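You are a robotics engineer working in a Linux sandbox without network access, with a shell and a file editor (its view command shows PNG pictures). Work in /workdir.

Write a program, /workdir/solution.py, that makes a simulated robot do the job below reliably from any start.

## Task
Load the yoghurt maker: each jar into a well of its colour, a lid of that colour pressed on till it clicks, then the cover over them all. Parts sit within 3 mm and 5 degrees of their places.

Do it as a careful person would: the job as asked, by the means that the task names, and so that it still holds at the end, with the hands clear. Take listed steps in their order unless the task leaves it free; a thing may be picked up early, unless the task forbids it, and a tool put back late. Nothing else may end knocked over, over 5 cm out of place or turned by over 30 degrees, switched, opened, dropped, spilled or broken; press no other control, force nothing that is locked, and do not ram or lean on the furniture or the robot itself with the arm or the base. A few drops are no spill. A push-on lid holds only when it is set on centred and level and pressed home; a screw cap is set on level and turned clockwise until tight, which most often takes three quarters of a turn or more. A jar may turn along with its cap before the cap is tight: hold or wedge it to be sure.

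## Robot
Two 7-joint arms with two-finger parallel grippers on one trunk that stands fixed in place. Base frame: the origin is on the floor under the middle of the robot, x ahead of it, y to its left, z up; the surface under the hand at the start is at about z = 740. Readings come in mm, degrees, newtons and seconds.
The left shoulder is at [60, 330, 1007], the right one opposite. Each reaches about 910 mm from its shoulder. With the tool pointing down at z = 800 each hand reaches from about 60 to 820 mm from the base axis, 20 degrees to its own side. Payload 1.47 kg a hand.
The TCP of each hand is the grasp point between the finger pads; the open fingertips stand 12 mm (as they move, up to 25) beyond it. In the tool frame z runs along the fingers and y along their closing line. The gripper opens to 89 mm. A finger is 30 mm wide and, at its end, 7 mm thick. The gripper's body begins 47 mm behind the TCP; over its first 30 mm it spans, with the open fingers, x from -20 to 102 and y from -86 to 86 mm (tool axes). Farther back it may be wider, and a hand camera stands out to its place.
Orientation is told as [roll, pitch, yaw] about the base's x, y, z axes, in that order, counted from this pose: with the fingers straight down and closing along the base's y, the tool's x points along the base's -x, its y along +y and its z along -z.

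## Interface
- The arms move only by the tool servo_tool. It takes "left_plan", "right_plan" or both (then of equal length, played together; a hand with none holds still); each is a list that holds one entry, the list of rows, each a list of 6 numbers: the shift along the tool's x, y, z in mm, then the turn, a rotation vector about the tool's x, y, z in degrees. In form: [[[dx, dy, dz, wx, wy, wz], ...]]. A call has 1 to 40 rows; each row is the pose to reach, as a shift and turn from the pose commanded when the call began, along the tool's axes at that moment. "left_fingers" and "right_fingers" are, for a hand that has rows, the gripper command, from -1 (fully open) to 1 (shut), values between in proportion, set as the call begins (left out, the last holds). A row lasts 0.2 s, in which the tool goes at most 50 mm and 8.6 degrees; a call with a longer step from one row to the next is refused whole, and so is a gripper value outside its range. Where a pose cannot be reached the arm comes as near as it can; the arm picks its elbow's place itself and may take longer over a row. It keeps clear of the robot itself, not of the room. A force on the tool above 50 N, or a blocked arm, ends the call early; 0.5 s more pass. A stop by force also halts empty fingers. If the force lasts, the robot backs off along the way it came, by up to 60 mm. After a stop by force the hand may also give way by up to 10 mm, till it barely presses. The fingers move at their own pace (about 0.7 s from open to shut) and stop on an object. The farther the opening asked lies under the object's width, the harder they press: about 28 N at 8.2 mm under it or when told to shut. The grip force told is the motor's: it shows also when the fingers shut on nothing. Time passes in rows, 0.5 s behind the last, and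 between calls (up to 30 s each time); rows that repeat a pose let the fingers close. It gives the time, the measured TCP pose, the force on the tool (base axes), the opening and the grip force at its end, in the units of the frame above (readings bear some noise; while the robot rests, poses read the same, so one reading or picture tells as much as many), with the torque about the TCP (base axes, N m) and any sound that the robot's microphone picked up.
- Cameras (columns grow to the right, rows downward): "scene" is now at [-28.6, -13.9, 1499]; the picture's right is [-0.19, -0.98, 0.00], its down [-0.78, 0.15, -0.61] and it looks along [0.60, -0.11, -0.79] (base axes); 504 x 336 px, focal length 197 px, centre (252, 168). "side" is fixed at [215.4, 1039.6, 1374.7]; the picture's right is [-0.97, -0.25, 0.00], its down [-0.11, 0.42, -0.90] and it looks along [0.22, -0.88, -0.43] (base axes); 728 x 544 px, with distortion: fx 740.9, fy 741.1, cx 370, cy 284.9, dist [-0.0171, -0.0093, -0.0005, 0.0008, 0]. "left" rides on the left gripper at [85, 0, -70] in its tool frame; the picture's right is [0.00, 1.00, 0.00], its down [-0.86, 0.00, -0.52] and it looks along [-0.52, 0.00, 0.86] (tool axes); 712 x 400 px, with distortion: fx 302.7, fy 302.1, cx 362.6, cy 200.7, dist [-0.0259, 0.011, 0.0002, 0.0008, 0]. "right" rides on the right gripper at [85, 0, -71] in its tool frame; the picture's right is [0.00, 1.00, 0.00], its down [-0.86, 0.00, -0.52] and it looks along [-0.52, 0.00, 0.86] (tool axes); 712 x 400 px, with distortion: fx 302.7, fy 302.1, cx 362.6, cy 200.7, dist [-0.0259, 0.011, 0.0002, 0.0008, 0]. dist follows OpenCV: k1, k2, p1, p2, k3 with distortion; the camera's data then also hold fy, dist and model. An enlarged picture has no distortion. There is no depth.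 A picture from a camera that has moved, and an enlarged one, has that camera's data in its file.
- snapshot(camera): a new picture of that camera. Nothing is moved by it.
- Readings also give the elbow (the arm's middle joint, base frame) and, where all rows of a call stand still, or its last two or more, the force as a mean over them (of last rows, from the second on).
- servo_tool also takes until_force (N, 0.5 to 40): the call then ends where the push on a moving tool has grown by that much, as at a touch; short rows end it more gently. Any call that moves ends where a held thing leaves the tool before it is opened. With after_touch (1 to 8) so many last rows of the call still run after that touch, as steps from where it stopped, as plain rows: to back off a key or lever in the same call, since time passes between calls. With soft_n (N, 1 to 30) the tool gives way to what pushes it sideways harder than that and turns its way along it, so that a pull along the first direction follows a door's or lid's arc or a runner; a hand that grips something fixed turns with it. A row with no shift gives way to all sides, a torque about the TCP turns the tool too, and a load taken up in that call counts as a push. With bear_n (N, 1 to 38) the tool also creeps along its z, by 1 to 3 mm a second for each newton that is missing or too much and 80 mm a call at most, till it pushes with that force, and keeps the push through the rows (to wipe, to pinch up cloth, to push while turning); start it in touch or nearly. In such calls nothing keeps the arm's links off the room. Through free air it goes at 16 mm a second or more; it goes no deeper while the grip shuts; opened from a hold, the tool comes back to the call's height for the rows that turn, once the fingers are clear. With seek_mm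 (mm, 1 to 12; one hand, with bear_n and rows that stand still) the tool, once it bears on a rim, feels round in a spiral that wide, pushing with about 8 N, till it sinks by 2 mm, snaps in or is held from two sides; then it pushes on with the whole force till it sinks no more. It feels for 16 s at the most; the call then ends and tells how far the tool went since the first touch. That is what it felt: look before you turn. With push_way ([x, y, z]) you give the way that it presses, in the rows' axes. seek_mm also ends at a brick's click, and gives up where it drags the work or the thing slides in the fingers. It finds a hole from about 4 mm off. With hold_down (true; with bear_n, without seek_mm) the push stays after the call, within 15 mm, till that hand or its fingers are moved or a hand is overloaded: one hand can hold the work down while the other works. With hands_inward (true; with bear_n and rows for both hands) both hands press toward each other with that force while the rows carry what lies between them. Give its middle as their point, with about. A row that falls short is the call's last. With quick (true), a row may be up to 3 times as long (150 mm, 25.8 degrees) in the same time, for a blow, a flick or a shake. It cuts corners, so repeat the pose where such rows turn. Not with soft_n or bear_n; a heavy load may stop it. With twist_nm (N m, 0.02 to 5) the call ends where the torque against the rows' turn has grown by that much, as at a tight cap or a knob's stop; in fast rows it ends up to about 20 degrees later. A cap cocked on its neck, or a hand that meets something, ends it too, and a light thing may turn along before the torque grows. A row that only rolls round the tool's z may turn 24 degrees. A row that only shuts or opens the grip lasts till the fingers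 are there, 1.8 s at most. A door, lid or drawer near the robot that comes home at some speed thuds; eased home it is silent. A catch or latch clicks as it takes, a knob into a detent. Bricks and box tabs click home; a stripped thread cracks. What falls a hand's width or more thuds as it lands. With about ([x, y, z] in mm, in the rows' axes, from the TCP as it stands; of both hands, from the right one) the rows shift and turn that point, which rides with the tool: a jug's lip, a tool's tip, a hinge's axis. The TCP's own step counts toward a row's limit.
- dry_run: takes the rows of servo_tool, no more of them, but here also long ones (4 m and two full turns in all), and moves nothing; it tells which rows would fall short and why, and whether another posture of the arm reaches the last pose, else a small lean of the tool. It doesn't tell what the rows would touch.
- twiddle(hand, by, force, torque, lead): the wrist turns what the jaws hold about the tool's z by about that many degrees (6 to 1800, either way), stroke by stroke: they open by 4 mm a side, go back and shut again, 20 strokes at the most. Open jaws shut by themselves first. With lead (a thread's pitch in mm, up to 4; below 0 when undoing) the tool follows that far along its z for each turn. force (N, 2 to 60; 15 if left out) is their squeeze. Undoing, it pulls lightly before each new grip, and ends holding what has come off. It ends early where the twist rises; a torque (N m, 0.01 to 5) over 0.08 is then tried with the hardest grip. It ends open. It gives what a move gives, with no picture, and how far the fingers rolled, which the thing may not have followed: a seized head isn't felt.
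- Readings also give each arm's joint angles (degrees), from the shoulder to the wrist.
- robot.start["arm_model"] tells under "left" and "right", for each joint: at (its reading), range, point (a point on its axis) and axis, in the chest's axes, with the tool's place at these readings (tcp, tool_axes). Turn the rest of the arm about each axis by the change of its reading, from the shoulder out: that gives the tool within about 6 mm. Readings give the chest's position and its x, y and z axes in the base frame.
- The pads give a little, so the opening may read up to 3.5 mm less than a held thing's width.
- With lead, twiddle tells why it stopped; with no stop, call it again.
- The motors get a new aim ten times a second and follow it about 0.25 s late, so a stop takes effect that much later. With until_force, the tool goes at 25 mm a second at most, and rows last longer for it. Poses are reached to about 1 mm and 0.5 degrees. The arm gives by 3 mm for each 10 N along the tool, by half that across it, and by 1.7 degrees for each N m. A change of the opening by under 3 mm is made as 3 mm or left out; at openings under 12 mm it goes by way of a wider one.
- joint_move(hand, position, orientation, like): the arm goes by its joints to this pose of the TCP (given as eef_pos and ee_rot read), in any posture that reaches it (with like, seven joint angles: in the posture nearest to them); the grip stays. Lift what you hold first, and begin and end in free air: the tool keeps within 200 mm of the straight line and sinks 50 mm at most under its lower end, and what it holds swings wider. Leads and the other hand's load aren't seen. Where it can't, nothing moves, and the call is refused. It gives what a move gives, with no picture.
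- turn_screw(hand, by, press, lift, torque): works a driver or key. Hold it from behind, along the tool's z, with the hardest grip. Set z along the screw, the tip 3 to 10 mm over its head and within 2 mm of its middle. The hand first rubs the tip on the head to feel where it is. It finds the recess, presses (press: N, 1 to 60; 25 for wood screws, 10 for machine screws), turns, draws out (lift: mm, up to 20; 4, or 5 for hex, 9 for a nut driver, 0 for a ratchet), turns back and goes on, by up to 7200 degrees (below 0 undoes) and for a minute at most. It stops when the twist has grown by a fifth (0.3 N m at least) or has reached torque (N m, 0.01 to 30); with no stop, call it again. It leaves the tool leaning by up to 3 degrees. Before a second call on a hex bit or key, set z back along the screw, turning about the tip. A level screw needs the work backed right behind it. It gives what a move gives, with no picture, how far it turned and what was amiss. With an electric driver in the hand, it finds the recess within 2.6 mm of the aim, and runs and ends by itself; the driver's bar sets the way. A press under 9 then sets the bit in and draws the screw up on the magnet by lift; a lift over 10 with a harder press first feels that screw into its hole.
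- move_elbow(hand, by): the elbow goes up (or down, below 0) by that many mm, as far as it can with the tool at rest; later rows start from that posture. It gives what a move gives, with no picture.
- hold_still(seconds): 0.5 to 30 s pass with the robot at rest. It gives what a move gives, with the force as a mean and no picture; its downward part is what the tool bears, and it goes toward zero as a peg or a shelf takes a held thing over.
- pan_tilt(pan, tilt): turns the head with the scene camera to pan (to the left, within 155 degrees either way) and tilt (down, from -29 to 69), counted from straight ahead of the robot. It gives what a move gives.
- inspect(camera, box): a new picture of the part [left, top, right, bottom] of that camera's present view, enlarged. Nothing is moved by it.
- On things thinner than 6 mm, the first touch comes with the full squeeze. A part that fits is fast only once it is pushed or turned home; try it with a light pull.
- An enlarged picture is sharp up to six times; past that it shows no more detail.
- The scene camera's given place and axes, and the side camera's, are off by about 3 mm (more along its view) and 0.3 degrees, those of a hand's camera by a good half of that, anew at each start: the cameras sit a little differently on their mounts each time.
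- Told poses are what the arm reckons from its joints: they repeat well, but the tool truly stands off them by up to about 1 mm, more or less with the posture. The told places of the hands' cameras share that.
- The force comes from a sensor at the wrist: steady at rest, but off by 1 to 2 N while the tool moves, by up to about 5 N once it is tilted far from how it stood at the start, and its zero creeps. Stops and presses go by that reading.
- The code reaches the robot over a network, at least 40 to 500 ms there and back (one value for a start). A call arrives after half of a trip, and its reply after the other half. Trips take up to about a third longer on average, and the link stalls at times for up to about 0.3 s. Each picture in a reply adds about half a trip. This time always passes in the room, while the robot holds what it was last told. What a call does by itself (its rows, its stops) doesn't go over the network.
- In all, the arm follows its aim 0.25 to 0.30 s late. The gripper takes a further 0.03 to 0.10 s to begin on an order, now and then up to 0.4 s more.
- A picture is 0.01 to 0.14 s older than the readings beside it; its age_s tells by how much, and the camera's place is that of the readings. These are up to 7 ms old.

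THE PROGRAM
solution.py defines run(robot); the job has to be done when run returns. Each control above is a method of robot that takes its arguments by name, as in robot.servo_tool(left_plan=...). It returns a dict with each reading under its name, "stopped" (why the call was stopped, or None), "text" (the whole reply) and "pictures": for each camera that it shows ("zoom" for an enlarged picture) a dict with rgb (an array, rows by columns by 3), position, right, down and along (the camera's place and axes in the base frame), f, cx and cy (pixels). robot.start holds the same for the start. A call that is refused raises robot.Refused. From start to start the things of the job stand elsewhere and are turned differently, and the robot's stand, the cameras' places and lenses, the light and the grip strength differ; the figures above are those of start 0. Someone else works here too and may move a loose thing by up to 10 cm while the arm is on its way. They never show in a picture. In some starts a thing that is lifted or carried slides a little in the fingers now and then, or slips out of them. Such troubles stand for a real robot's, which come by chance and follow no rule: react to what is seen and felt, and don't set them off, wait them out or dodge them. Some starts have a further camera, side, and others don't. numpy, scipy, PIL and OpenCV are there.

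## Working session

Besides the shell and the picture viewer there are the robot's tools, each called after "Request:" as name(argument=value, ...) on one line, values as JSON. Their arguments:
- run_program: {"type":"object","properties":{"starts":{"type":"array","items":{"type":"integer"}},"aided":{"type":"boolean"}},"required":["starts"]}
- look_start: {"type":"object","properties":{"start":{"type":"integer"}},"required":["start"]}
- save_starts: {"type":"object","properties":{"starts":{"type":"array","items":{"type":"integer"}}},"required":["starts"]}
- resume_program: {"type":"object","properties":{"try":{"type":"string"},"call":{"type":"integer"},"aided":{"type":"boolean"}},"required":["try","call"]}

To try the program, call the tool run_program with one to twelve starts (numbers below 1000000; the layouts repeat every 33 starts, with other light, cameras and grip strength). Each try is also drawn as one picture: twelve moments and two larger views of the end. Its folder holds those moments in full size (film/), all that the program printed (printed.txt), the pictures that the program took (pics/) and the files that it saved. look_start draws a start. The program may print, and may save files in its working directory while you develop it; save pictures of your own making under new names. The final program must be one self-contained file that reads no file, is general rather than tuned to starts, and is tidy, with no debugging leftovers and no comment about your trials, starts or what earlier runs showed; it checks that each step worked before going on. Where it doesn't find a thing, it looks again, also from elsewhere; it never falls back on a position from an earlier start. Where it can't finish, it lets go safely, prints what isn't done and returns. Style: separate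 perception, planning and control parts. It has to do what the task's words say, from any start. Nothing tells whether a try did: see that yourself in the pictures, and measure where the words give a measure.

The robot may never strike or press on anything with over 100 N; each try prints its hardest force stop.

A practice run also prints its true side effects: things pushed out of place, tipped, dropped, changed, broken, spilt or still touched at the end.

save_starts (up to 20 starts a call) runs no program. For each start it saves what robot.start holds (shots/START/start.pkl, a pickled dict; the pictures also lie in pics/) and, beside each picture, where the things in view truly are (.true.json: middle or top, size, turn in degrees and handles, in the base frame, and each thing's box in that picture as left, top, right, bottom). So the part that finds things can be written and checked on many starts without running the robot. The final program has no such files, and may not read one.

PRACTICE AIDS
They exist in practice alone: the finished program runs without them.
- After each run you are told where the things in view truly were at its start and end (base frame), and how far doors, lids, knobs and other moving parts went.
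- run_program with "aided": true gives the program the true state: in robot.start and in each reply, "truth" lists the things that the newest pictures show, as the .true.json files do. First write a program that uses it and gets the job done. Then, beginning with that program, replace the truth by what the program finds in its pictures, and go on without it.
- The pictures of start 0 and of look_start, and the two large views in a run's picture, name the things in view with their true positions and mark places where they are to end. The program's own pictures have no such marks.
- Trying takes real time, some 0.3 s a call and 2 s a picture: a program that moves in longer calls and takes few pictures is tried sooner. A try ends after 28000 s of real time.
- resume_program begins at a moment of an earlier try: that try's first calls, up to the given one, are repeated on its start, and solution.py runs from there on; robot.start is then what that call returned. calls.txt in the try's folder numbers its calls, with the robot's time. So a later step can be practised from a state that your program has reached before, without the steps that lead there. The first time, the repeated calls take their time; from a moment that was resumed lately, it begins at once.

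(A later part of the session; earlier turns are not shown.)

```bash
cd /workdir; cat src/1b_find.py src/1c_room.py src/3a_arm.py
```

```text
def fit_part(views, part, columns=(), search=6.0, in_well=False):
    """Refine the place of an upright part."""
    return fit_outline(views, lambda eye: outline(part.kind, part.colour, eye, in_well), part.base, np.eye(3),
                       (search, search, 0), np.diag([8, 8, 0.5]), columns=columns)


def fit_grip(view, grip, search, free_lean):
    """Refine where a held part sits: it can slide between the pads and swing about them."""
    x, y, z = view.tool_axes.T
    return fit_outline([view], lambda eye: outline(grip.part.kind, grip.part.colour, eye),
                       view.from_tool(grip.offset), view.tool_axes @ attitude(0, grip.tilt).T,
                       (search, 1.5, search), (5 * x, 2 * y, 5 * z), [6 * y] if free_lean else [])


def refit_maker(views, maker, columns=(), search=6.0):
    """Bring the maker's place up to date; returns whether the views bear it out."""
    columns = [*columns, *(p.columns()[0] for p in maker.contents() if p.kind != "cover")]
    axes = Rotation.from_euler("z", maker.yaw, degrees=True).as_matrix()
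    fit = fit_outline(views, lambda eye: rim_outline(maker, eye), maker.base, axes, (search, search, 0),
                      np.diag([8, 8, 3]), 3 * UP, columns)
    if fit.holds(0.4, 25):
        maker.base = fit.origin
        maker.yaw += Rotation.from_matrix(fit.axes @ axes.T).as_rotvec(degrees=True)[2]
    return fit.holds(0.4, 25)


def refit_jar(views, maker, seat, columns=()):
    """Bring a seated jar's place in its well up to date; returns whether the views bear it out."""
    jar = maker.part_in(seat)
    others = [p.columns()[0] for p in maker.contents() if flat_distance(p.base, jar.base) > 1]
    fit = fit_part(views, jar, [*columns, *others], search=3, in_well=True)
    offset = (fit.origin - maker.well(seat.well)) * (1, 1, 0)
    seen = fit.holds(0.5, 12) and np.linalg.norm(offset) < 3
    if seen:
        seat.offset = offset
    return seen


# ---- Finding things on the table ----

CELL = 3.0
TABLE_GRID = np.moveaxis(np.mgrid[270:1020:CELL, -720:450:CELL, 0:1], 0, -1)[:, :, 0]


class Overhead:
    """The views' tints laid over each other on level planes: what lies in a plane coincides."""

    def __init__(self, views, table):
        self.views, self.table_z = views, table[0, 2]
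        self.tints = [view.tints(table) for view in views]
        self.plane = functools.lru_cache(maxsize=None)(self.plane)

    def plane(self, height):
        total, weight = 0, 0.3
        for view, tints in zip(self.views, self.tints):
            pixels = view.project(TABLE_GRID + (self.table_z + height) * UP)
            clear = remap(view.clear, pixels)[..., None]
            total, weight = total + clear * remap(tints, pixels), weight + clear
        return total / weight

    def mean(self, height, inner, outer):
        """The mean tints in a ring round each cell."""
        span = np.arange(-int(outer / CELL), int(outer / CELL) + 1) * CELL
        distance = np.hypot(span[:, None], span)
        ring = ((distance >= inner) & (distance <= outer)).astype(np.float32)
        return cv2.filter2D(self.plane(height), -1, ring / ring.sum())

    def evidence(self, kind, raised=0.0):
        """For each cell and colour, how much it looks as if such a thing stood there."""
        if kind == "rim":
            found = self.mean(RIM_H - 3, RIM_INNER_R - 1, RIM_OUTER_R + 1) - self.mean(RIM_H - 3, 0, 18)
        elif kind == "lid":
            top = raised + LID_H - 2
            found = self.mean(top, 0, LID_R - 3) - 0.8 * self.mean(top, LID_R + 5, LID_R + 12)
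        elif kind == "jar":
            top = raised + YOGHURT_H
            pale = self.mean(top, 0, YOGHURT_R - 2) - self.mean(top, YOGHURT_R + 5, YOGHURT_R + 12)
            label = self.mean(raised + (LABEL_LOW + LABEL_HIGH) / 2, LABEL_R - 4, LABEL_R + 3)
            found = pale[..., PALE:] * ramp(label, 0.0, 0.25) + 0.2 * label
        else:
            pale = self.mean(KNOB_H, 0, KNOB_R - 2) - self.mean(KNOB_H, KNOB_R + 4, KNOB_R + 14)
            return pale[..., PALE:]
        return found[..., :PALE]

    def peaks(self, evidence, least, most):
        """The best local peaks, as (point on the table, channel, evidence)."""
        best = evidence.max(axis=-1)
        cells = np.argwhere((best == ndimage.maximum_filter(best, 11)) & (best > least))
        cells = sorted(map(tuple, cells), key=lambda cell: -best[cell])[:most]
        return [(TABLE_GRID[cell] + self.table_z * UP, evidence[cell].argmax(), best[cell]) for cell in cells]


def find_maker(views, known=None):
    """The maker, or None. `known` is the maker as last seen, which tells what is in it."""
    table_z = known.base[2] if known else NOMINAL_TABLE_Z
    overhead = Overhead(views, TABLE_GRID[::8, ::8].reshape(-1, 3) + table_z * UP)
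    rims = overhead.evidence("rim")
    wells, yaws = [rims.max(axis=-1)] * WELLS, np.arange(0, 360 / WELLS, 2.5)
    if known:
        inside = {"jar": overhead.evidence("jar", DECK_H), "lid": overhead.evidence("lid", DECK_H + LID_SEAT)}
        wells, yaws = [rims[..., COLOURS.index(c)] for c in known.colours], known.yaw + np.arange(-180, 180, 2.5)
        for kind, evidence in inside.items():
            for seat in known.seats[kind]:
                if seat.filled:
                    wells[seat.well] = evidence[..., COLOURS.index(seat.colour)]
    best = (0.0,)
    for yaw in yaws:
        steps = np.round(WELL_CIRCLE_R / CELL * level(yaw + np.arange(WELLS) * 360 / WELLS)[:, :2]).astype(int)
        score = sum(np.roll(well, -step, (0, 1)) for well, step in zip(wells, steps)) / WELLS
        cell = np.unravel_index(score.argmax(), score.shape)
        if score[cell] > best[0]:
            best = score[cell], cell, yaw, (cell + steps) % score.shape
    if best[0] < 0.2:
        return None
    _, cell, yaw, cells = best
    maker = copy.deepcopy(known) if known else Maker(np.zeros(3), 0, [COLOURS[rims[tuple(c)].argmax()] for c in cells])
    maker.base, maker.yaw = TABLE_GRID[cell] + table_z * UP, yaw
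    return maker if refit_maker(views, maker) else None


def find_parts(views, maker):
    """The jars, lids and covers that stand on the table, the surest first."""
    around = np.vstack([maker.base + radius * level(np.arange(0, 360, 3.0)) for radius in (140, 170, 200)])
    overhead = Overhead(views, around)
    columns = maker.columns() + [p.columns()[0] for p in maker.contents()]
    candidates = []
    for kind, least_support in (("jar", 0.33), ("lid", 0.4), ("cover", 0.2)):
        evidence = overhead.evidence(kind)
        evidence[flat_distance(TABLE_GRID, maker.base) < MAKER_R + RADIUS[kind] - 12] = 0
        for base, channel, strength in overhead.peaks(evidence, 0.35, 4 if kind == "cover" else 14):
            part = Part(kind, "" if kind == "cover" else COLOURS[channel], base)
            fit = fit_part(views, part, columns, search=8)
            part.base = np.array([*fit.origin[:2], base[2]])
            if fit.holds(least_support, 30) and strength * fit.support > 0.6 * least_support:
                candidates.append((strength * fit.support / least_support, part))
    parts = []
    for _, part in sorted(candidates, key=lambda candidate: -candidate[0]):
        if all(flat_distance(part.base, p.base) > RADIUS[part.kind] + RADIUS[p.kind] - 12 for p in parts):
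            parts.append(part)
    return parts


# ---- The room: heights from pairs of views ----

ROOM_CORNER, ROOM_CELL, ROOM_SHAPE = (200.0, -800.0), 5.0, (200, 290)


def stereo_points(first, second):
    """Points on the textured surfaces that both views show."""
    if (second.eye - first.eye) @ first.axes[0] < 0:
        first, second = second, first
    baseline = np.linalg.norm(second.eye - first.eye)
    right = (second.eye - first.eye) / baseline
    down = unit(np.cross(first.axes[2], right))
    focal, most = 180.0, 16 * int(baseline / 16)          # so nothing nearer than 180 mm is found
    rows, columns = np.mgrid[-120:120, -215 - most:215]
    rays = (columns[..., None] * right + rows[..., None] * down) / focal + np.cross(right, down)
    images, masks = [], []
    for view in (first, second):
        pixels = view.project(view.eye + 500 * rays)
        grey = cv2.GaussianBlur(view.rgb.mean(axis=2), (0, 0), 0.8)
        images.append(remap(grey * 150 / np.median(grey), pixels))
        masks.append(remap(view.clear, pixels) > 0.99)
    matcher = cv2.StereoSGBM_create(0, most, 5, P1=200, P2=1600, disp12MaxDiff=1, uniquenessRatio=12,
                                    speckleWindowSize=120, speckleRange=2, mode=cv2.STEREO_SGBM_MODE_HH)
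    disparity = matcher.compute(*(np.clip(0.8 * image, 0, 255).astype(np.uint8) for image in images)) / 16
    there = np.dstack([columns - columns.min() - disparity, rows - rows.min()])
    slopes = [cv2.Sobel(image, -1, 1, 0) / 8 for image in (images[0], remap(images[1], there))]
    energy, other, shared = (cv2.blur(a * b, (9, 9)) for a, b in (slopes[:1] * 2, slopes[1:] * 2, slopes))
    good = (disparity > 4) & masks[0] & (remap(np.float32(masks[1]), there) > 0.99)
    good &= (energy > 1.0) & (shared > 0.7 * np.sqrt(abs(energy * other)))
    good = cv2.morphologyEx(np.uint8(good), cv2.MORPH_OPEN, np.ones((3, 3))) > 0
    return first.eye + rays[good] * (focal * baseline / disparity[good])[:, None]


def map_room(pairs, world):
    """The heights of what stands round the job; the job's own things are left out."""
    points = np.vstack([stereo_points(*pair) for pair in pairs])
    points = points[points[:, 2] > world.table_z + 22]
    points = points[column_gaps(points, world.columns()).min(axis=1) > 18]
    cells = np.round((points[:, :2] - ROOM_CORNER) / ROOM_CELL).astype(int)
    inside = ((cells >= 0) & (cells < ROOM_SHAPE)).all(axis=1)
    heights = np.zeros(ROOM_SHAPE)
    np.maximum.at(heights, tuple(cells[inside].T), points[inside, 2])
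    heights = ndimage.grey_opening(ndimage.grey_closing(heights, 2), 3)
    patches, _ = ndimage.label(heights > 0)
    heights[np.bincount(patches.ravel())[patches] < 80] = 0         # specks are mismatches
    heights = np.maximum.accumulate(ndimage.grey_closing(heights, 9), axis=0)   # hidden counts as filled
    for x, y, *_ in world.columns():
        i, j = np.round(((x, y) - np.array(ROOM_CORNER)) / ROOM_CELL).astype(int)
        heights[max(i - 4, 0):i + 5, max(j - 4, 0):j + 5] = 0
    return Room(ROOM_CORNER, ROOM_CELL, heights, world.table_z)


# ======================================================================================
# Control: moving the arms, and checking each step
# ======================================================================================

BRISK, GENTLE, CAREFUL, CREEP = (40.0, 7.5), (24.0, 5.5), (4.0, 2.0), (1.2, 1.0)   # mm, degrees a row
MAX_ROWS, MAX_TURN = 40, 120.0       # of one call
SETTLING_ROWS = 2
SHUT = 0.0


class Setback(Exception):
    """A step did not go as planned; the table has to be looked over again."""


class OutOfReach(Setback):
    """The arm did not get to the pose that it was sent to."""


class Arm:
    """One arm and its camera. Rows count from the commanded pose, so that is tracked (`aim`)."""

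    def __init__(self, robot, side):
        self.robot, self.side, self.grip = robot, side, None
        self.reach = Reach(robot.start["arm_model"][side], np.array(robot.start["chest position"]))
        self.read(robot.start)
        self.camera = Camera(robot.start["pictures"][side], self.position, self.axes)
        self.aim = self.position, self.axes
        outward = 1 if side == "left" else -1
        self.heading = self.reach.direction(self.position) + outward * robot.start[f"{side}_joint angles"][6]
        self.rest = np.array([*(self.reach.shoulder + (300, 90 * outward, 70)), 0, 0])

    def read(self, reply):
        self.position = np.array(reply[f"{self.side}_eef_pos"], float)
        turned = Rotation.from_euler("xyz", reply[f"{self.side}_ee_rot"], degrees=True)
        self.axes = turned.as_matrix() @ np.diag([-1.0, 1.0, -1.0])
        self.force = np.array(reply[f"{self.side}_force"], float)
        self.opening = reply[f"{self.side}_opening"]
        self.sounds = " ".join(line for line in reply["text"].splitlines() if line.startswith("heard"))

    @property
    def pose(self):
        """The commanded pose; its heading counts on past a half turn, as the wrist does."""
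        position, (x, y, z) = self.aim[0], self.aim[1].T
        turned = (np.degrees(np.arctan2(y[0], -y[1])) - self.heading + 180) % 360 - 180
        return np.array([*position, self.heading + turned, np.degrees(np.arctan2(x[2], -z[2]))])

    def picture(self):
        return self.robot.snapshot(camera=self.side)["pictures"][self.side]

    def look(self):
        """A view from here, with the arm at rest and free. Later moves count from its pose."""
        view = View(self.picture(), self.camera, self.opening)
        self.aim = view.tool_position, view.tool_axes
        return view

    def calls(self, poses, pace):
        """The way through these poses, cut into rows and those into calls."""
        last, rows = self.pose, []
        for pose in poses:
            steps = max(np.linalg.norm(pose[:3] - last[:3]) / pace[0],
                        np.linalg.norm(pose[3:] - last[3:]) / pace[1])
            if steps > 0.02 or not rows:
                rows += [*np.linspace(last, pose, int(steps) + 2)[1:], *[pose] * SETTLING_ROWS]
            last = pose
        start, call = self.pose, []
        for row in rows:
            if len(call) == MAX_ROWS or abs(row[3] - start[3]) > MAX_TURN:
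                yield np.array(call)
                start, call = call[-1], []
            call.append(row)
        yield np.array(call)

    def send(self, poses, opening=None, **options):
        """One servo call; returns why it was stopped, or None."""
        position, axes = self.aim
        attitudes = attitude(poses[:, 3], poses[:, 4])
        turns = Rotation.from_matrix(axes.T @ attitudes).as_rotvec(degrees=True)
        options[f"{self.side}_plan"] = [np.hstack([(poses[:, :3] - position) @ axes, turns]).tolist()]
        if opening is not None:
            options[f"{self.side}_fingers"] = float(np.clip(1 - 2 * opening / FULL_OPENING, -1, 1))
        reply = self.robot.servo_tool(**options)
        self.read(reply)
        self.heading = poses[-1, 3]
        self.aim = (self.position, self.axes) if reply["stopped"] else (poses[-1, :3], attitudes[-1])
        if self.grip and self.opening < GRIP_WIDTH[self.grip.part.kind] - 8:
            part, self.grip = self.grip.part, None
            raise Setback(f"the {part} slipped out of the fingers")
        return reply["stopped"]

    def lags(self):
        """Whether the tool stands well off its aim; if so the aim is taken back to the tool."""
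        angle = Rotation.from_matrix(self.axes.T @ self.aim[1]).magnitude()
        if np.linalg.norm(self.position - self.aim[0]) < 4 and np.degrees(angle) < 2:
            return False
        self.aim = self.position, self.axes
        return True

    def move(self, poses, pace, opening=None):
        """Go through the poses, in free air."""
        for call in self.calls(poses, pace):
            stopped = self.send(call, opening)
            if stopped:
                raise Setback(f"the {self.side} arm was stopped: {stopped}")
        if self.lags():
            raise OutOfReach(f"the {self.side} arm fell short of its goal")

    def feel(self, pose, pace, force):
        """Go toward the pose till something pushes back with that force; returns whether it did."""
        return any(self.send(call, until_force=force) for call in self.calls([pose], pace))

    def set_fingers(self, opening):
        self.send(np.array([self.pose] * 4), opening)
```

```bash
cd /workdir; cat src/2_planning.py
```

```text
# ======================================================================================
# Planning: which part next, with which hand, held how, and along which way
# A pose is [x, y, z, heading, tilt] of the TCP, see attitude().
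# ======================================================================================

TILTS = np.arange(-15.0, 56.0, 5.0)
TURNS = np.arange(-110.0, 111.0, 5.0)          # headings, counted from the arm's own direction
MAX_TILT = {"jar": 55.0, "lid": 40.0, "cover": 45.0}
MAX_SEATING_TILT = {"jar": 35.0, "lid": 35.0, "cover": 45.0}
LIFT = {"jar": 85.0, "lid": 45.0, "cover": 120.0}   # rise over a spot that must be in reach
NO_WAY = 1000.0
STAGING_COST = 9.0
WRIST_R = 50.0


class Reach:
    """An arm's reach, from the lengths in the robot's own arm model."""

    def __init__(self, model, chest):
        points = np.array(model["point"])
        self.shoulder = points[0] + chest
        self.length = np.linalg.norm(points[3] - points[0]) + np.linalg.norm(points[4] - points[3])
        to_tcp = np.array(model["tcp"]) - points[4]
        self.tool = abs(to_tcp @ model["axis"][6])
        self.offset = np.sqrt(to_tcp @ to_tcp - self.tool ** 2)

    def wrist(self, tcp, axes):
        z = axes[..., 2]
        out = tcp - self.tool * z - self.shoulder
        across = out - (out * z).sum(-1, keepdims=True) * z
        return self.shoulder + out - self.offset * unit(across)

    def spare(self, tcp, axes):
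        """How much farther the arm could stretch."""
        return self.length - np.linalg.norm(self.wrist(tcp, axes) - self.shoulder, axis=-1)

    def direction(self, point):
        return np.degrees(np.arctan2(point[1] - self.shoulder[1], point[0] - self.shoulder[0]))


def box_points(low, high, spacing):
    """Points on a box's faces."""
    axes = [np.linspace(a, b, int(np.ceil((b - a) / spacing)) + 1) for a, b in zip(low, high)]
    grid = np.stack(np.meshgrid(*axes), axis=-1).reshape(-1, 3)
    return grid[(np.isclose(grid, low) | np.isclose(grid, high)).any(axis=1)]


@functools.lru_cache(maxsize=None)
def hand_points(opening, spacing):
    """Points on the hand's surface, in the tool frame."""
    boxes = [*finger_boxes(opening),
             ((-20, -45, -77), (20, 45, -47)), ((-30, -opening / 2 - 30, -92), (30, opening / 2 + 30, -77)),
             ((-38, -52, -150), (38, 52, -92)), ((-56, -17, -125), (-30, 17, -77)),
             ((-38, -38, -285), (38, 38, -150))]
    points = [box_points(low, high, spacing if i < 4 else max(spacing, 7 if i < 11 else 13))
              for i, (low, high) in enumerate(boxes)]
    camera = box_points((-14, -14, -14), (14, 14, 14), 7)
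    points.append(Rotation.from_euler("y", -31, degrees=True).apply(camera) + (91.5, 0, -82))
    points.append(np.linspace((88, 0, -80), (38, 0, -111), 6))
    return np.vstack(points)


def grasp_offset(kind, tilt):
    """Where the underside of a part lies in the tool frame when it is held at that tilt."""
    sin, cos = np.sin(np.radians(tilt)), np.cos(np.radians(tilt))
    along = float(np.clip(-tilt / 4.5, -8, 8))      # the part's axis crosses the fingertips here
    corner = ((FINGER_HALF_WIDTH - FINGER_CORNER_R) * abs(sin) + along * sin
              + FINGER_CORNER_R * (1 - cos))
    height = {"jar": 29.0, "lid": 2.2 + corner, "cover": COVER_H + 3.0 + corner}[kind]
    return np.array([along - height * sin, 0, fingertip(GRIP_WIDTH[kind]) + height * cos])


def holding_pose(base, offset, heading, tilt):
    """The pose that puts the point `offset` of the tool frame at `base`."""
    return np.array([*(base - attitude(heading, tilt) @ offset), heading, tilt])


def raised(pose, by):
    return pose + [0, 0, by, 0, 0]


def column_gaps(points, columns):
    """Distance of each point (rows) from each column (last axis); below 0 inside it."""
    out = np.hypot(points[..., 0, None] - columns[:, 0], points[..., 1, None] - columns[:, 1])
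    out -= columns[:, 2]
    over = points[..., 2, None] - columns[:, 4]
    return np.where((out > 0) & (over > 0), np.hypot(out, over), np.maximum(out, over))


def penalty(value, least, ample, weight):
    """0 where the value is ample, `weight` where it is the least allowed, NO_WAY under that."""
    return np.where(value < least, NO_WAY, weight * np.clip((ample - value) / (ample - least), 0, 1) ** 2)


class Stances:
    """The ways (tilt by heading) for one hand to hold a part at one spot, with their costs.

    `fixed` columns are always in the way; `others` only when cost() is told so.
    """

    def __init__(self, reach, room, kind, base, seating, fixed, others=(), barred=()):
        self.headings = reach.direction(base) + TURNS
        others = np.reshape(others, (-1, 5))
        columns = np.vstack([others, fixed])
        gaps = np.full((len(TILTS), len(TURNS), len(columns)), 15.0)
        self.own = np.full(gaps.shape[:2], NO_WAY)
        opening = GRIP_WIDTH[kind] + (RELEASE_GAP if seating else APPROACH_GAP[kind])
        limit = (MAX_SEATING_TILT if seating else MAX_TILT)[kind]
        for i, tilt in enumerate(TILTS[TILTS <= limit]):
            axes = attitude(self.headings, tilt)
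            tcp = base - axes @ grasp_offset(kind, tilt)
            spare = np.minimum(reach.spare(tcp, axes), reach.spare(tcp + LIFT[kind] * UP, axes) + 4)
            ok = np.flatnonzero(spare > 0)
            if not len(ok):
                continue
            axes, tcp = axes[ok], tcp[ok]
            wrist = reach.wrist(tcp, axes)
            coarse = hand_points(opening, 12) @ axes.transpose(0, 2, 1) + tcp[:, None]
            space = np.minimum(room.clearance(coarse).min(axis=1), room.clearance(wrist) - WRIST_R)
            self.own[i, ok] = (penalty(spare[ok], 10, 40, 4) + penalty(space, 5, 25, 12)
                               + (tilt / (25 if tilt > 0 else 10)) ** 2 + (TURNS[ok] / 80) ** 2)
            local = hand_points(opening, 4)
            height = tcp[0, 2] + local @ axes[0, 2]
            points = local @ axes.transpose(0, 2, 1) + tcp[:, None]
            for k, column in enumerate(columns):
                low = height < column[4] + 15
                extent = flat_distance(points[0, low], base).max() if low.any() else -1e3
                gap = column_gaps(wrist, column[None])[:, 0] - WRIST_R
                if flat_distance(column, base) < extent + column[2] + 15:
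                    gap = np.minimum(gap, column_gaps(points[:, low], column[None]).min(axis=(1, 2)))
                gaps[i, ok, k] = np.minimum(gap, 15)
        for point, heading, tilt in barred:
            if flat_distance(point, base) < 15:
                self.own[np.ix_(abs(TILTS - tilt) < 3, abs(self.headings - heading) < 13)] = NO_WAY
        self.gaps = gaps[..., :len(others)]
        self.fixed_gap = gaps[..., len(others):].min(axis=-1)

    def costs(self, present=()):
        gap = self.fixed_gap
        if np.any(present):
            gap = np.minimum(gap, self.gaps[..., present].min(axis=-1))
        return self.own + penalty(gap, 2.5, 10, 8)

    def heading(self, tilt_index, present=()):
        return self.headings[self.costs(present)[tilt_index].argmin()]


@dataclass
class Transfer:
    """One hand takes a part and sets it into `seat`, or down at `spot` to be taken anew."""
    side: str
    part: Part
    tilt: float
    pick_heading: float
    place_heading: float
    seat: Seat = None
    spot: np.ndarray = None


class Planner:
    def __init__(self, reaches):
        self.reaches = reaches
        self.barred = {side: [] for side in SIDES}

    def bar(self, side, point, heading, tilt):
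        """Rule out a stance that the arm turned out not to manage."""
        self.barred[side].append((point.copy(), heading, tilt))

    def stances(self, world, kind, base, seating, fixed, others=()):
        return {side: Stances(reach, world.room, kind, base, seating, fixed, others, self.barred[side])
                for side, reach in self.reaches.items()}

    def next_transfer(self, world, kind, parts):
        """The first step of the cheapest order in which to seat these parts, or None.

        Parts still lying about and parts already seated both hem the hand in, so the order
        matters; all orders are searched.
        """
        seats = world.maker.vacant(kind)
        places = [world.maker.part_in(seat) for seat in seats]
        fixed = world.columns(without=parts)
        others = [p.columns()[0] for p in parts + places]
        table = [self.stances(world, kind, p.base, p in places, fixed, others) for p in parts + places]
        count = len(parts)

        @functools.lru_cache(maxsize=None)
        def by_tilt(index, present):
            mask = np.array(present)
            return np.array([table[index][side].costs(mask).min(axis=1) for side in SIDES])

        def options(present):
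            for i in np.flatnonzero(present[:count]):
                lifted = present[:i] + (False,) + present[i + 1:]
                for j in range(count, len(present)):
                    if not present[j] and places[j - count].colour == parts[i].colour:
                        pick, place = by_tilt(i, lifted), by_tilt(j, lifted)
                        crowding = 0.1 * sum(present[:count])
                        staged = (pick.min() + place.min() + crowding
                                  + STAGING_COST * (1 + 3 * parts[i].times_staged))
                        rest = remaining(lifted[:j] + (True,) + lifted[j + 1:])
                        late = 2.0 * parts[i].setbacks * sum(lifted[:count])
                        for cost, direct in (((pick + place).min(), True), (staged, False)):
                            yield cost + rest + late, cost, i, j, lifted, direct

        @functools.lru_cache(maxsize=None)
        def remaining(present):
            return min((option[0] for option in options(present)), default=0.0)

        for _, cost, i, j, lifted, direct in sorted(options((True,) * count + (False,) * len(seats))):
            if cost >= NO_WAY:
                continue
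            mask = np.array(lifted)
            if direct:
                total = by_tilt(i, lifted) + by_tilt(j, lifted)
                hand, t = np.unravel_index(total.argmin(), total.shape)
                side = SIDES[hand]
                return Transfer(side, parts[i], TILTS[t], table[i][side].heading(t, mask),
                                table[j][side].heading(t, mask), seat=seats[j - count])
            transfer = self.staging(world, parts[i], table[i], mask, by_tilt(i, lifted), by_tilt(j, lifted))
            if transfer:
                return transfer
        return None

    def staging(self, world, part, pick_stances, mask, pick, place):
        """A transfer to a free spot of the table from which the part can then be seated."""
        fixed = world.columns(without=[part])
        best_cost, best = NO_WAY, None
        for spot in self.free_spots(world, part):
            stances = self.stances(world, part.kind, spot, False, fixed)
            there = np.array([stances[side].costs().min(axis=1) for side in SIDES])
            first = pick + there
            cost = first.min() + (there + place).min()
            if cost < best_cost:
                hand, t = np.unravel_index(first.argmin(), first.shape)
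                side = SIDES[hand]
                best_cost, best = cost, Transfer(side, part, TILTS[t], pick_stances[side].heading(t, mask),
                                                 stances[side].heading(t), spot=spot)
        return best

    def free_spots(self, world, part, most=10):
        """Roomy spots among those where parts have stood, the handiest for both arms first."""
        known = np.array(world.known_table)[:, :2]
        grid = np.mgrid[known[:, 0].min():known[:, 0].max():10, known[:, 1].min():known[:, 1].max():10]
        grid = grid.reshape(2, -1).T
        faces = ConvexHull(known).equations
        grid = grid[(grid @ faces[:, :2].T + faces[:, 2] < 0).all(axis=1)]
        spots = np.column_stack([grid, np.full(len(grid), world.table_z)])
        space = column_gaps(spots, world.columns(without=[part])).min(axis=1) - RADIUS[part.kind]
        far = np.max([flat_distance(spots, reach.shoulder) for reach in self.reaches.values()], axis=0)
        merit = np.minimum(space, 45) - 0.3 * np.maximum(far - 620, 0) - 0.02 * flat_distance(spots, part.base)
        chosen = []
        for index in np.argsort(-merit):
            if space[index] > 14 and all(flat_distance(spots[index], s) > 35 for s in chosen):
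                chosen.append(spots[index])
                if len(chosen) == most:
                    break
        return chosen

    def route(self, world, side, start, goal, opening, grip=None):
        """Poses that lead from start to goal over everything: up, across and down, or None."""
        reach = self.reaches[side]
        points = hand_points(round(opening), 12)
        if grip:
            rim = RADIUS[grip.part.kind] * level(np.arange(0, 360, 10.0)) @ attitude(0, grip.tilt)
            points = np.vstack([points, grip.offset + rim])
        columns = world.columns(without=[grip.part] if grip else [])

        def survey(poses):
            axes = attitude(poses[:, 3], poses[:, 4])
            cloud = points @ axes.transpose(0, 2, 1) + poses[:, None, :3]
            wrist = reach.wrist(poses[:, :3], axes)
            over = np.minimum(column_gaps(cloud, columns).min(axis=(1, 2)), cloud[..., 2].min(axis=1) - world.table_z)
            space = np.minimum(world.room.clearance(cloud).min(axis=1), world.room.clearance(wrist) - WRIST_R)
            return over, space, reach.spare(poses[:, :3], axes)

        for pulled_in in (0, 80):
            for height in np.arange(min(start[2], goal[2]), world.table_z + 360, 8.0):
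                first, last = raised(start, max(height - start[2], 0)), raised(goal, max(height - goal[2], 0))
                middle = (first + last) / 2
                middle[:3] -= pulled_in * level(reach.direction(middle))
                over, space, spare = survey(np.vstack([np.linspace(first, middle, 14), np.linspace(middle, last, 14)]))
                if (over.min() > 16 and spare.min() > min(4, spare[0] - 1)
                        and space.min() > min(20, space[0] - 2, space[-1] - 2)):
                    return [first, middle, last, goal] if pulled_in else [first, last, goal]
        return None
```

```bash
cd /workdir; cat src/3b_job.py; cat dev/rec.py dev/ds.py dev/build.sh
```

```text
# Viewpoints (x, y, tilt) for looking the table over; neighbours of one tilt make stereo pairs.
SURVEY_HEIGHT = 1075.0
SURVEY = {"left": [(620, 300, 40), (620, 190, 40), (620, 10, 40), (520, 10, 20), (520, 190, 20), (520, 300, 20)],
          "right": [(620, -450, 40), (620, -330, 40), (620, -190, 40), (520, -190, 20), (520, -430, 20)]}
SURVEY_SHIFTS = [(0, 0, 0), (50, -55, 15), (-45, 60, 30)]      # to look again from elsewhere

HOVER = {"jar": 50.0, "lid": 40.0, "cover": 42.0}              # over the grasp, for a closer look
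# Heights of a part's underside over its seat: from where on it has to be in line, and how
# high it may come to rest and still be in.
ENTRY = {"jar": RIM_H - DECK_H, "lid": JAR_H - LID_SEAT, "cover": DECK_H - LEDGE_H}
SEATED = {"jar": 4.0, "lid": 5.5, "cover": 4.0}
SEATING_FORCE = {"jar": 9.0, "lid": 7.0, "cover": 7.0}
NUDGES = [(0, 0), (0, 0), (1.3, 0), (-1.3, 0), (0, 1.3), (0, -1.3)]
TOUCH_FORCE, MAX_PRESS = 6.0, 44.0
MAX_SETBACKS = 14


class Job:
    def __init__(self, robot):
        self.arms = {side: Arm(robot, side) for side in SIDES}
        self.planner = Planner({side: arm.reach for side, arm in self.arms.items()})
        self.world = None

    # ---- The whole job ----

    def do(self):
        """Load the maker as far as that can be done."""
        for attempt in range(MAX_SETBACKS):
            try:
                self.clear_hands()
                self.survey()
                for kind in ("jar", "lid", "cover"):
                    self.fill(kind)
                return
            except Setback as setback:
                print(f"Setback: {setback}")

    def fill(self, kind):
        """Seat all parts of one kind."""
        while self.world.maker.vacant(kind):
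            parts = [part for part in self.world.loose if part.kind == kind]
            transfer = self.planner.next_transfer(self.world, kind, parts)
            if not transfer:
                raise Setback(f"no {kind} for the places left is in sight and in reach")
            arm = self.arms[transfer.side]
            for other in self.arms.values():
                if other is not arm:
                    self.park(other)
            try:
                self.pick(arm, transfer)
                if transfer.seat:
                    self.seat(arm, transfer.seat, transfer.place_heading)
                else:
                    transfer.part.times_staged += 1
                    self.set_down(arm, transfer.spot, transfer.place_heading)
            except Setback:
                transfer.part.setbacks += 1
                raise

    def undone(self):
        if not self.world:
            return ["the yoghurt maker was not found"]
        return [f"the {seat} is not in place" for seats in self.world.maker.seats.values()
                for seat in seats if not seat.filled]

    # ---- Getting about ----

    def travel(self, arm, goal, opening=None):
        """Take the hand, with what it holds, over everything to the goal."""
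        route = self.planner.route(self.world, arm.side, arm.pose, goal, max(opening or 0, arm.opening), arm.grip)
        if not route:
            raise OutOfReach(f"the {arm.side} hand has no free way")
        if np.linalg.norm(route[0] - arm.pose) > 1:
            arm.move(route[:1], GENTLE if arm.grip else BRISK)
        arm.move(route[1:], GENTLE if arm.grip else BRISK, opening)

    def approach(self, arm, goal, point, opening=None):
        """Travel to a stance over that point; if the arm can't manage it, rule it out."""
        try:
            self.travel(arm, goal, opening)
        except OutOfReach:
            self.planner.bar(arm.side, point, goal[3], goal[4])
            raise

    def park(self, arm):
        if np.linalg.norm(arm.pose - arm.rest) < 5:
            return
        route = self.world and self.planner.route(self.world, arm.side, arm.pose, arm.rest, arm.opening)
        arm.move(route or [raised(arm.pose, max(arm.rest[2] - arm.pose[2], 0)), arm.rest], BRISK)

    def clear_hands(self):
        """Set down whatever is held and take both hands out of the way."""
        for arm in self.arms.values():
            if arm.grip:
                self.set_down(arm, arm.grip.part.base, arm.grip.heading)
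        for arm in self.arms.values():
            self.park(arm)

    # ---- Looking the table over ----

    def look_round(self, shift):
        """Views from above the table, and the pairs of them that suit stereo."""
        views, pairs = [], []
        for side, viewpoints in SURVEY.items():
            arm, pictures = self.arms[side], []
            for x, y, tilt in viewpoints:
                arm.move([np.array([*np.add((x, y, SURVEY_HEIGHT), shift), 0, tilt])], BRISK, FULL_OPENING)
                pictures.append(arm.picture())
            arm.move([arm.rest], BRISK)
            if not self.world:
                arm.camera.calibrate(pictures)
            own = [View(picture, arm.camera, FULL_OPENING) for picture in pictures]
            pairs += [(own[i], own[i + 1]) for i in range(len(own) - 1) if viewpoints[i][2] == viewpoints[i + 1][2]]
            views += own
        return views, pairs

    def survey(self):
        """Find the maker, the loose parts and the room; look from elsewhere for what is missing."""
        views, pairs, world = [], [], None
        for shift in SURVEY_SHIFTS:
            more_views, more_pairs = self.look_round(shift)
            views, pairs = views + more_views, pairs + more_pairs
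            maker = find_maker(views, self.world and self.world.maker)
            if maker:
                world = World(maker, find_parts(views, maker))
                if not world.missing():
                    break
        if not world:
            raise Setback("the yoghurt maker is not in sight")
        world.take_over(self.world)
        world.room = world.room or map_room(pairs, world)
        self.world = world

    # ---- Taking and setting down ----

    def locate(self, arm, part):
        """Bring the places of the part and of its neighbours up to date from a closer look."""
        view, found = arm.look(), False
        for other in self.world.loose:
            if other is part or other.kind != "cover" and flat_distance(other.base, part.base) < 130:
                fit = fit_part([view], other, self.world.columns(without=[other]))
                if fit.holds(0.3 if other.kind == "cover" else 0.5, 20):
                    other.base, found = np.array([*fit.origin[:2], other.base[2]]), found or other is part
        if not found:
            raise Setback(f"the {part} is no longer where it was")

    def pick(self, arm, transfer):
        part, heading, tilt = transfer.part, transfer.pick_heading, transfer.tilt
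        offset, width = grasp_offset(part.kind, tilt), GRIP_WIDTH[part.kind]

        def grasp(height=0.0):
            return raised(holding_pose(part.base, offset, heading, tilt), height)

        self.approach(arm, grasp(HOVER[part.kind]), part.base, width + APPROACH_GAP[part.kind])
        self.locate(arm, part)
        arm.move([grasp(HOVER[part.kind] - 4)], CAREFUL)
        if arm.feel(grasp(), CAREFUL, TOUCH_FORCE) and arm.position[2] > grasp(3)[2]:
            arm.move([raised(arm.pose, 20)], CAREFUL)
            self.planner.bar(arm.side, part.base, heading, tilt)
            raise Setback(f"something is in the fingers' way to the {part}")
        self.locate(arm, part)
        if flat_distance(grasp(), arm.pose) > 1.5:
            arm.move([grasp()], CAREFUL)
        arm.set_fingers(SHUT)
        if abs(arm.opening - width) > 4:
            arm.set_fingers(width + APPROACH_GAP[part.kind])
            raise Setback(f"the fingers did not close on the {part}")
        arm.grip = Grip(part, offset, tilt, heading)
        self.check_grip(arm, arm.look())

    def check_grip(self, arm, view):
        """See where the held part sits now; it may have slid or swung in the fingers."""
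        grip = arm.grip
        fit = fit_grip(view, grip, 9, True)
        if not fit.holds(0.35):
            return
        up = fit.axes[:, 2] @ view.tool_axes
        tilt = np.degrees(np.arctan2(up[0], -up[2]))
        grip.offset = (fit.origin - view.tool_position) @ view.tool_axes
        if abs(tilt - grip.tilt) > 2.5:
            grip.tilt = tilt
        else:
            grip.offset = (fit_grip(view, grip, 2, False).origin - view.tool_position) @ view.tool_axes

    def height_over(self, arm, base):
        """How high the held part's underside is over that place."""
        return (arm.position + arm.axes @ arm.grip.offset - base)[2]

    def release(self, arm):
        """Let go and rise clear of the part."""
        kind, arm.grip = arm.grip.part.kind, None
        arm.set_fingers(GRIP_WIDTH[kind] + RELEASE_GAP)
        arm.move([raised(arm.pose, 12)], CAREFUL)
        arm.move([raised(arm.pose, HOVER[kind] - 12)], GENTLE)

    def set_down(self, arm, spot, heading):
        """Stand the held part on the table."""
        grip = arm.grip
        self.approach(arm, raised(holding_pose(spot, grip.offset, heading, grip.tilt), HOVER[grip.part.kind]), spot)
        self.check_grip(arm, arm.look())
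        standing = holding_pose(spot, grip.offset, heading, grip.tilt)
        if not arm.feel(raised(standing, 5), CAREFUL, TOUCH_FORCE):
            arm.feel(raised(standing, -8), CREEP, TOUCH_FORCE)
        if self.height_over(arm, spot) > 6:
            arm.move([raised(arm.pose, 15)], CAREFUL)
            raise Setback(f"something is in the way of setting the {grip.part} down")
        grip.part.base = np.array(spot)
        self.release(arm)

    # ---- Seating ----

    def line_up(self, arm, seat, heading, nudge=(0, 0)):
        """Look at the held part and its seat in one picture; returns the pose that seats it."""
        view, grip, maker = arm.look(), arm.grip, self.world.maker
        self.check_grip(arm, view)
        held = Part(grip.part.kind, grip.part.colour, view.from_tool(grip.offset))
        hiding = [] if seat.kind == "cover" else held.columns()
        if not refit_maker([view], maker, hiding + [p.columns()[0] for p in self.world.loose if p is not grip.part]):
            raise Setback("the yoghurt maker is no longer where it was")
        if seat.kind == "lid":
            refit_jar([view], maker, maker.seats["jar"][seat.well], hiding)
        return holding_pose(maker.place(seat) + (*nudge, 0), grip.offset, heading, grip.tilt)

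    def seat(self, arm, seat, heading):
        """Carry the held part to its seat, put it in and see that it sits there."""
        grip, maker, kind = arm.grip, self.world.maker, seat.kind
        tops = [column[4] for part in maker.contents() for column in part.columns()]
        high = max(tops + [maker.base[2] + RIM_H]) - maker.place(seat)[2] + 18
        seated = holding_pose(maker.place(seat), grip.offset, heading, grip.tilt)
        self.approach(arm, raised(seated, high), maker.place(seat))
        seated = self.line_up(arm, seat, heading)
        arm.move([raised(seated, high - 4)], CAREFUL)
        if arm.feel(raised(seated, ENTRY[kind] + 5), CAREFUL, TOUCH_FORCE):
            arm.move([raised(arm.pose, 15)], CAREFUL)
            raise Setback(f"something is in the way to the place of the {seat}")
        for nudge in NUDGES:
            seated = self.line_up(arm, seat, heading, nudge)
            arm.move([raised(seated, ENTRY[kind] + 3)], CREEP)
            touched = arm.feel(raised(seated, -10), CREEP, SEATING_FORCE[kind])
            note("seat", str(seat), touched, self.height_over(arm, maker.place(seat)), arm.force)
            if touched and self.height_over(arm, maker.place(seat)) < SEATED[kind]:
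                break
            arm.move([np.array([*arm.pose[:2], seated[2] + ENTRY[kind] + 5, *seated[3:]])], CAREFUL)
        else:
            raise Setback(f"the {seat} does not go in")
        if kind == "lid":
            self.press_home(arm, seat)
        self.release(arm)
        self.world.loose.remove(grip.part)
        seat.filled = True
        self.confirm(arm, seat)

    def press_home(self, arm, seat):
        """Push the held lid down, harder and harder, till it clicks."""
        start = arm.pose
        for depth in range(6, 44, 4):
            if "snap" in arm.sounds or "click" in arm.sounds or arm.force[2] > MAX_PRESS - 5:
                break
            arm.send(np.linspace(arm.pose, raised(start, -depth), 5)[1:])
        clicked = "snap" in arm.sounds or "click" in arm.sounds
        note("press", clicked, arm.force, arm.position - start[:3])
        arm.send(np.linspace(arm.pose, raised(start, -1), 7)[1:])
        if not clicked:
            raise Setback(f"the {seat} does not click")

    def confirm(self, arm, seat):
        view, maker = arm.look(), self.world.maker
        refit_maker([view], maker)
        if seat.kind == "jar":
            refit_jar([view], maker, seat)


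def note(*what):
    ROBOT.note(*what)
    print(*[np.round(w, 1) if isinstance(w, (np.ndarray, float)) else w for w in what])


def run(robot):
    global ROBOT
    robot = ROBOT = Recorder(robot)
    job = Job(robot)
    try:
        job.do()
        job.clear_hands()
    finally:
        robot.save()
    for line in job.undone():
        print(f"Not done: {line}")


import pickle, time
class Recorder:
    """Development only: logs every reply (pictures without pixels)."""
    def __init__(self, robot):
        self.robot, self.start, self.log = robot, robot.start, []
        self.Refused = robot.Refused
        self.keep('start', {}, robot.start)
    def keep(self, name, kw, reply):
        r = dict(reply)
        r['pictures'] = {c: {k: v for k, v in p.items() if k != 'rgb'} for c, p in reply.get('pictures', {}).items()}
        self.log.append((name, kw, r))
    def __getattr__(self, name):
        def call(**kw):
            reply = getattr(self.robot, name)(**kw)
            self.keep(name, kw, reply)
            return reply
        return call
    def note(self, *what):
        self.log.append(('note', {}, what))
    def save(self):
        pickle.dump(self.log, open('log.pkl', 'wb'))
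"""dataset loading for development"""
import glob,pickle,os,sys,time,json
os.chdir('/workdir')
for f in sorted(glob.glob('src/[012]*.py')): exec(compile(open(f).read(),f,'exec'))
np.set_printoptions(precision=2,suppress=True,linewidth=190)
COL={'blueberry':'blue','maple':'yellow','strawberry':'red'}
def rot(rpy): return Rotation.from_euler('xyz',rpy,degrees=True).as_matrix()@np.diag([-1.,1,-1])
def kind_of(t):
    k=t['name'].split(); return k[-1],('' if k[-1] in('cover','maker') else COL.get(k[0],k[0]))
def load(run,cal=True):
    """list of hand views (with .truth,.side,.notes,.file) in order, start pictures first"""
    L=pickle.load(open(run+'/log.pkl','rb')); files=sorted(f for f in glob.glob(run+'/pics/*.png') if '/000_' not in f)
    raw=[]; last=L[0][2]; notes=[]
    cams={s:Camera(last['pictures'][s],np.array(last[s+'_eef_pos']),rot(last[s+'_ee_rot'])) for s in SIDES}
    def mk(side,pic,f,r):
        raw.append((side,dict(pic,rgb=cv2.imread(f)[:,:,::-1]),f,r.get('truth'),list(notes),last[side+'_opening'])); notes.clear()
    for s in SIDES: mk(s,last['pictures'][s],f'{run}/pics/000_{s}.png',last)
    i=0
    for n,k,r in L[1:]:
        if n=='note': notes.append(r); continue
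        if 'left_eef_pos' in r: last=r
        if n in('snapshot','inspect'):
            if k['camera'] in SIDES and n=='snapshot': mk(k['camera'],r['pictures'][k['camera']],files[i],r)
            i+=1
    if cal:
        for s in SIDES: cams[s].calibrate([r[1] for r in raw if r[0]==s and r[5]>88][:4])
    out=[]
    for side,pic,f,truth,notes,o in raw:
        v=View(pic,cams[side],o); v.side,v.file,v.truth,v.notes,v.pic,v.camera=side,f,truth,notes,pic,cams[side]; out.append(v)
    return out
def truth0(run):
    from g4 import truth
    n=int(run.split('start')[1])%33; os.chdir('dev'); T=truth(n); os.chdir('..'); return T
def draw(v,E,box=None,sc=2,ok=None,im=None):
    l,t,r,b=box or (0,0,712,400)
    if im is None: im=cv2.resize(v.rgb[t:b,l:r,::-1].astype(np.uint8),None,fx=sc,fy=sc,interpolation=cv2.INTER_CUBIC)
    for e in E:
        P=e.points if hasattr(e,'points') else e
        for u in (v.project(P)+.5-[l,t])*sc-.5: cv2.circle(im,(int(round(u[0])),int(round(u[1]))),1,(0,255,0),-1)
    return im
sys.path.insert(0,'/workdir/dev')
cd /workdir; cat src/0*.py src/1*.py src/2*.py src/3*.py > solution.py; [ "$1" = final ] || cat dev/rec.py >> solution.py; python3 -m py_compile solution.py && wc -l solution.py
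```

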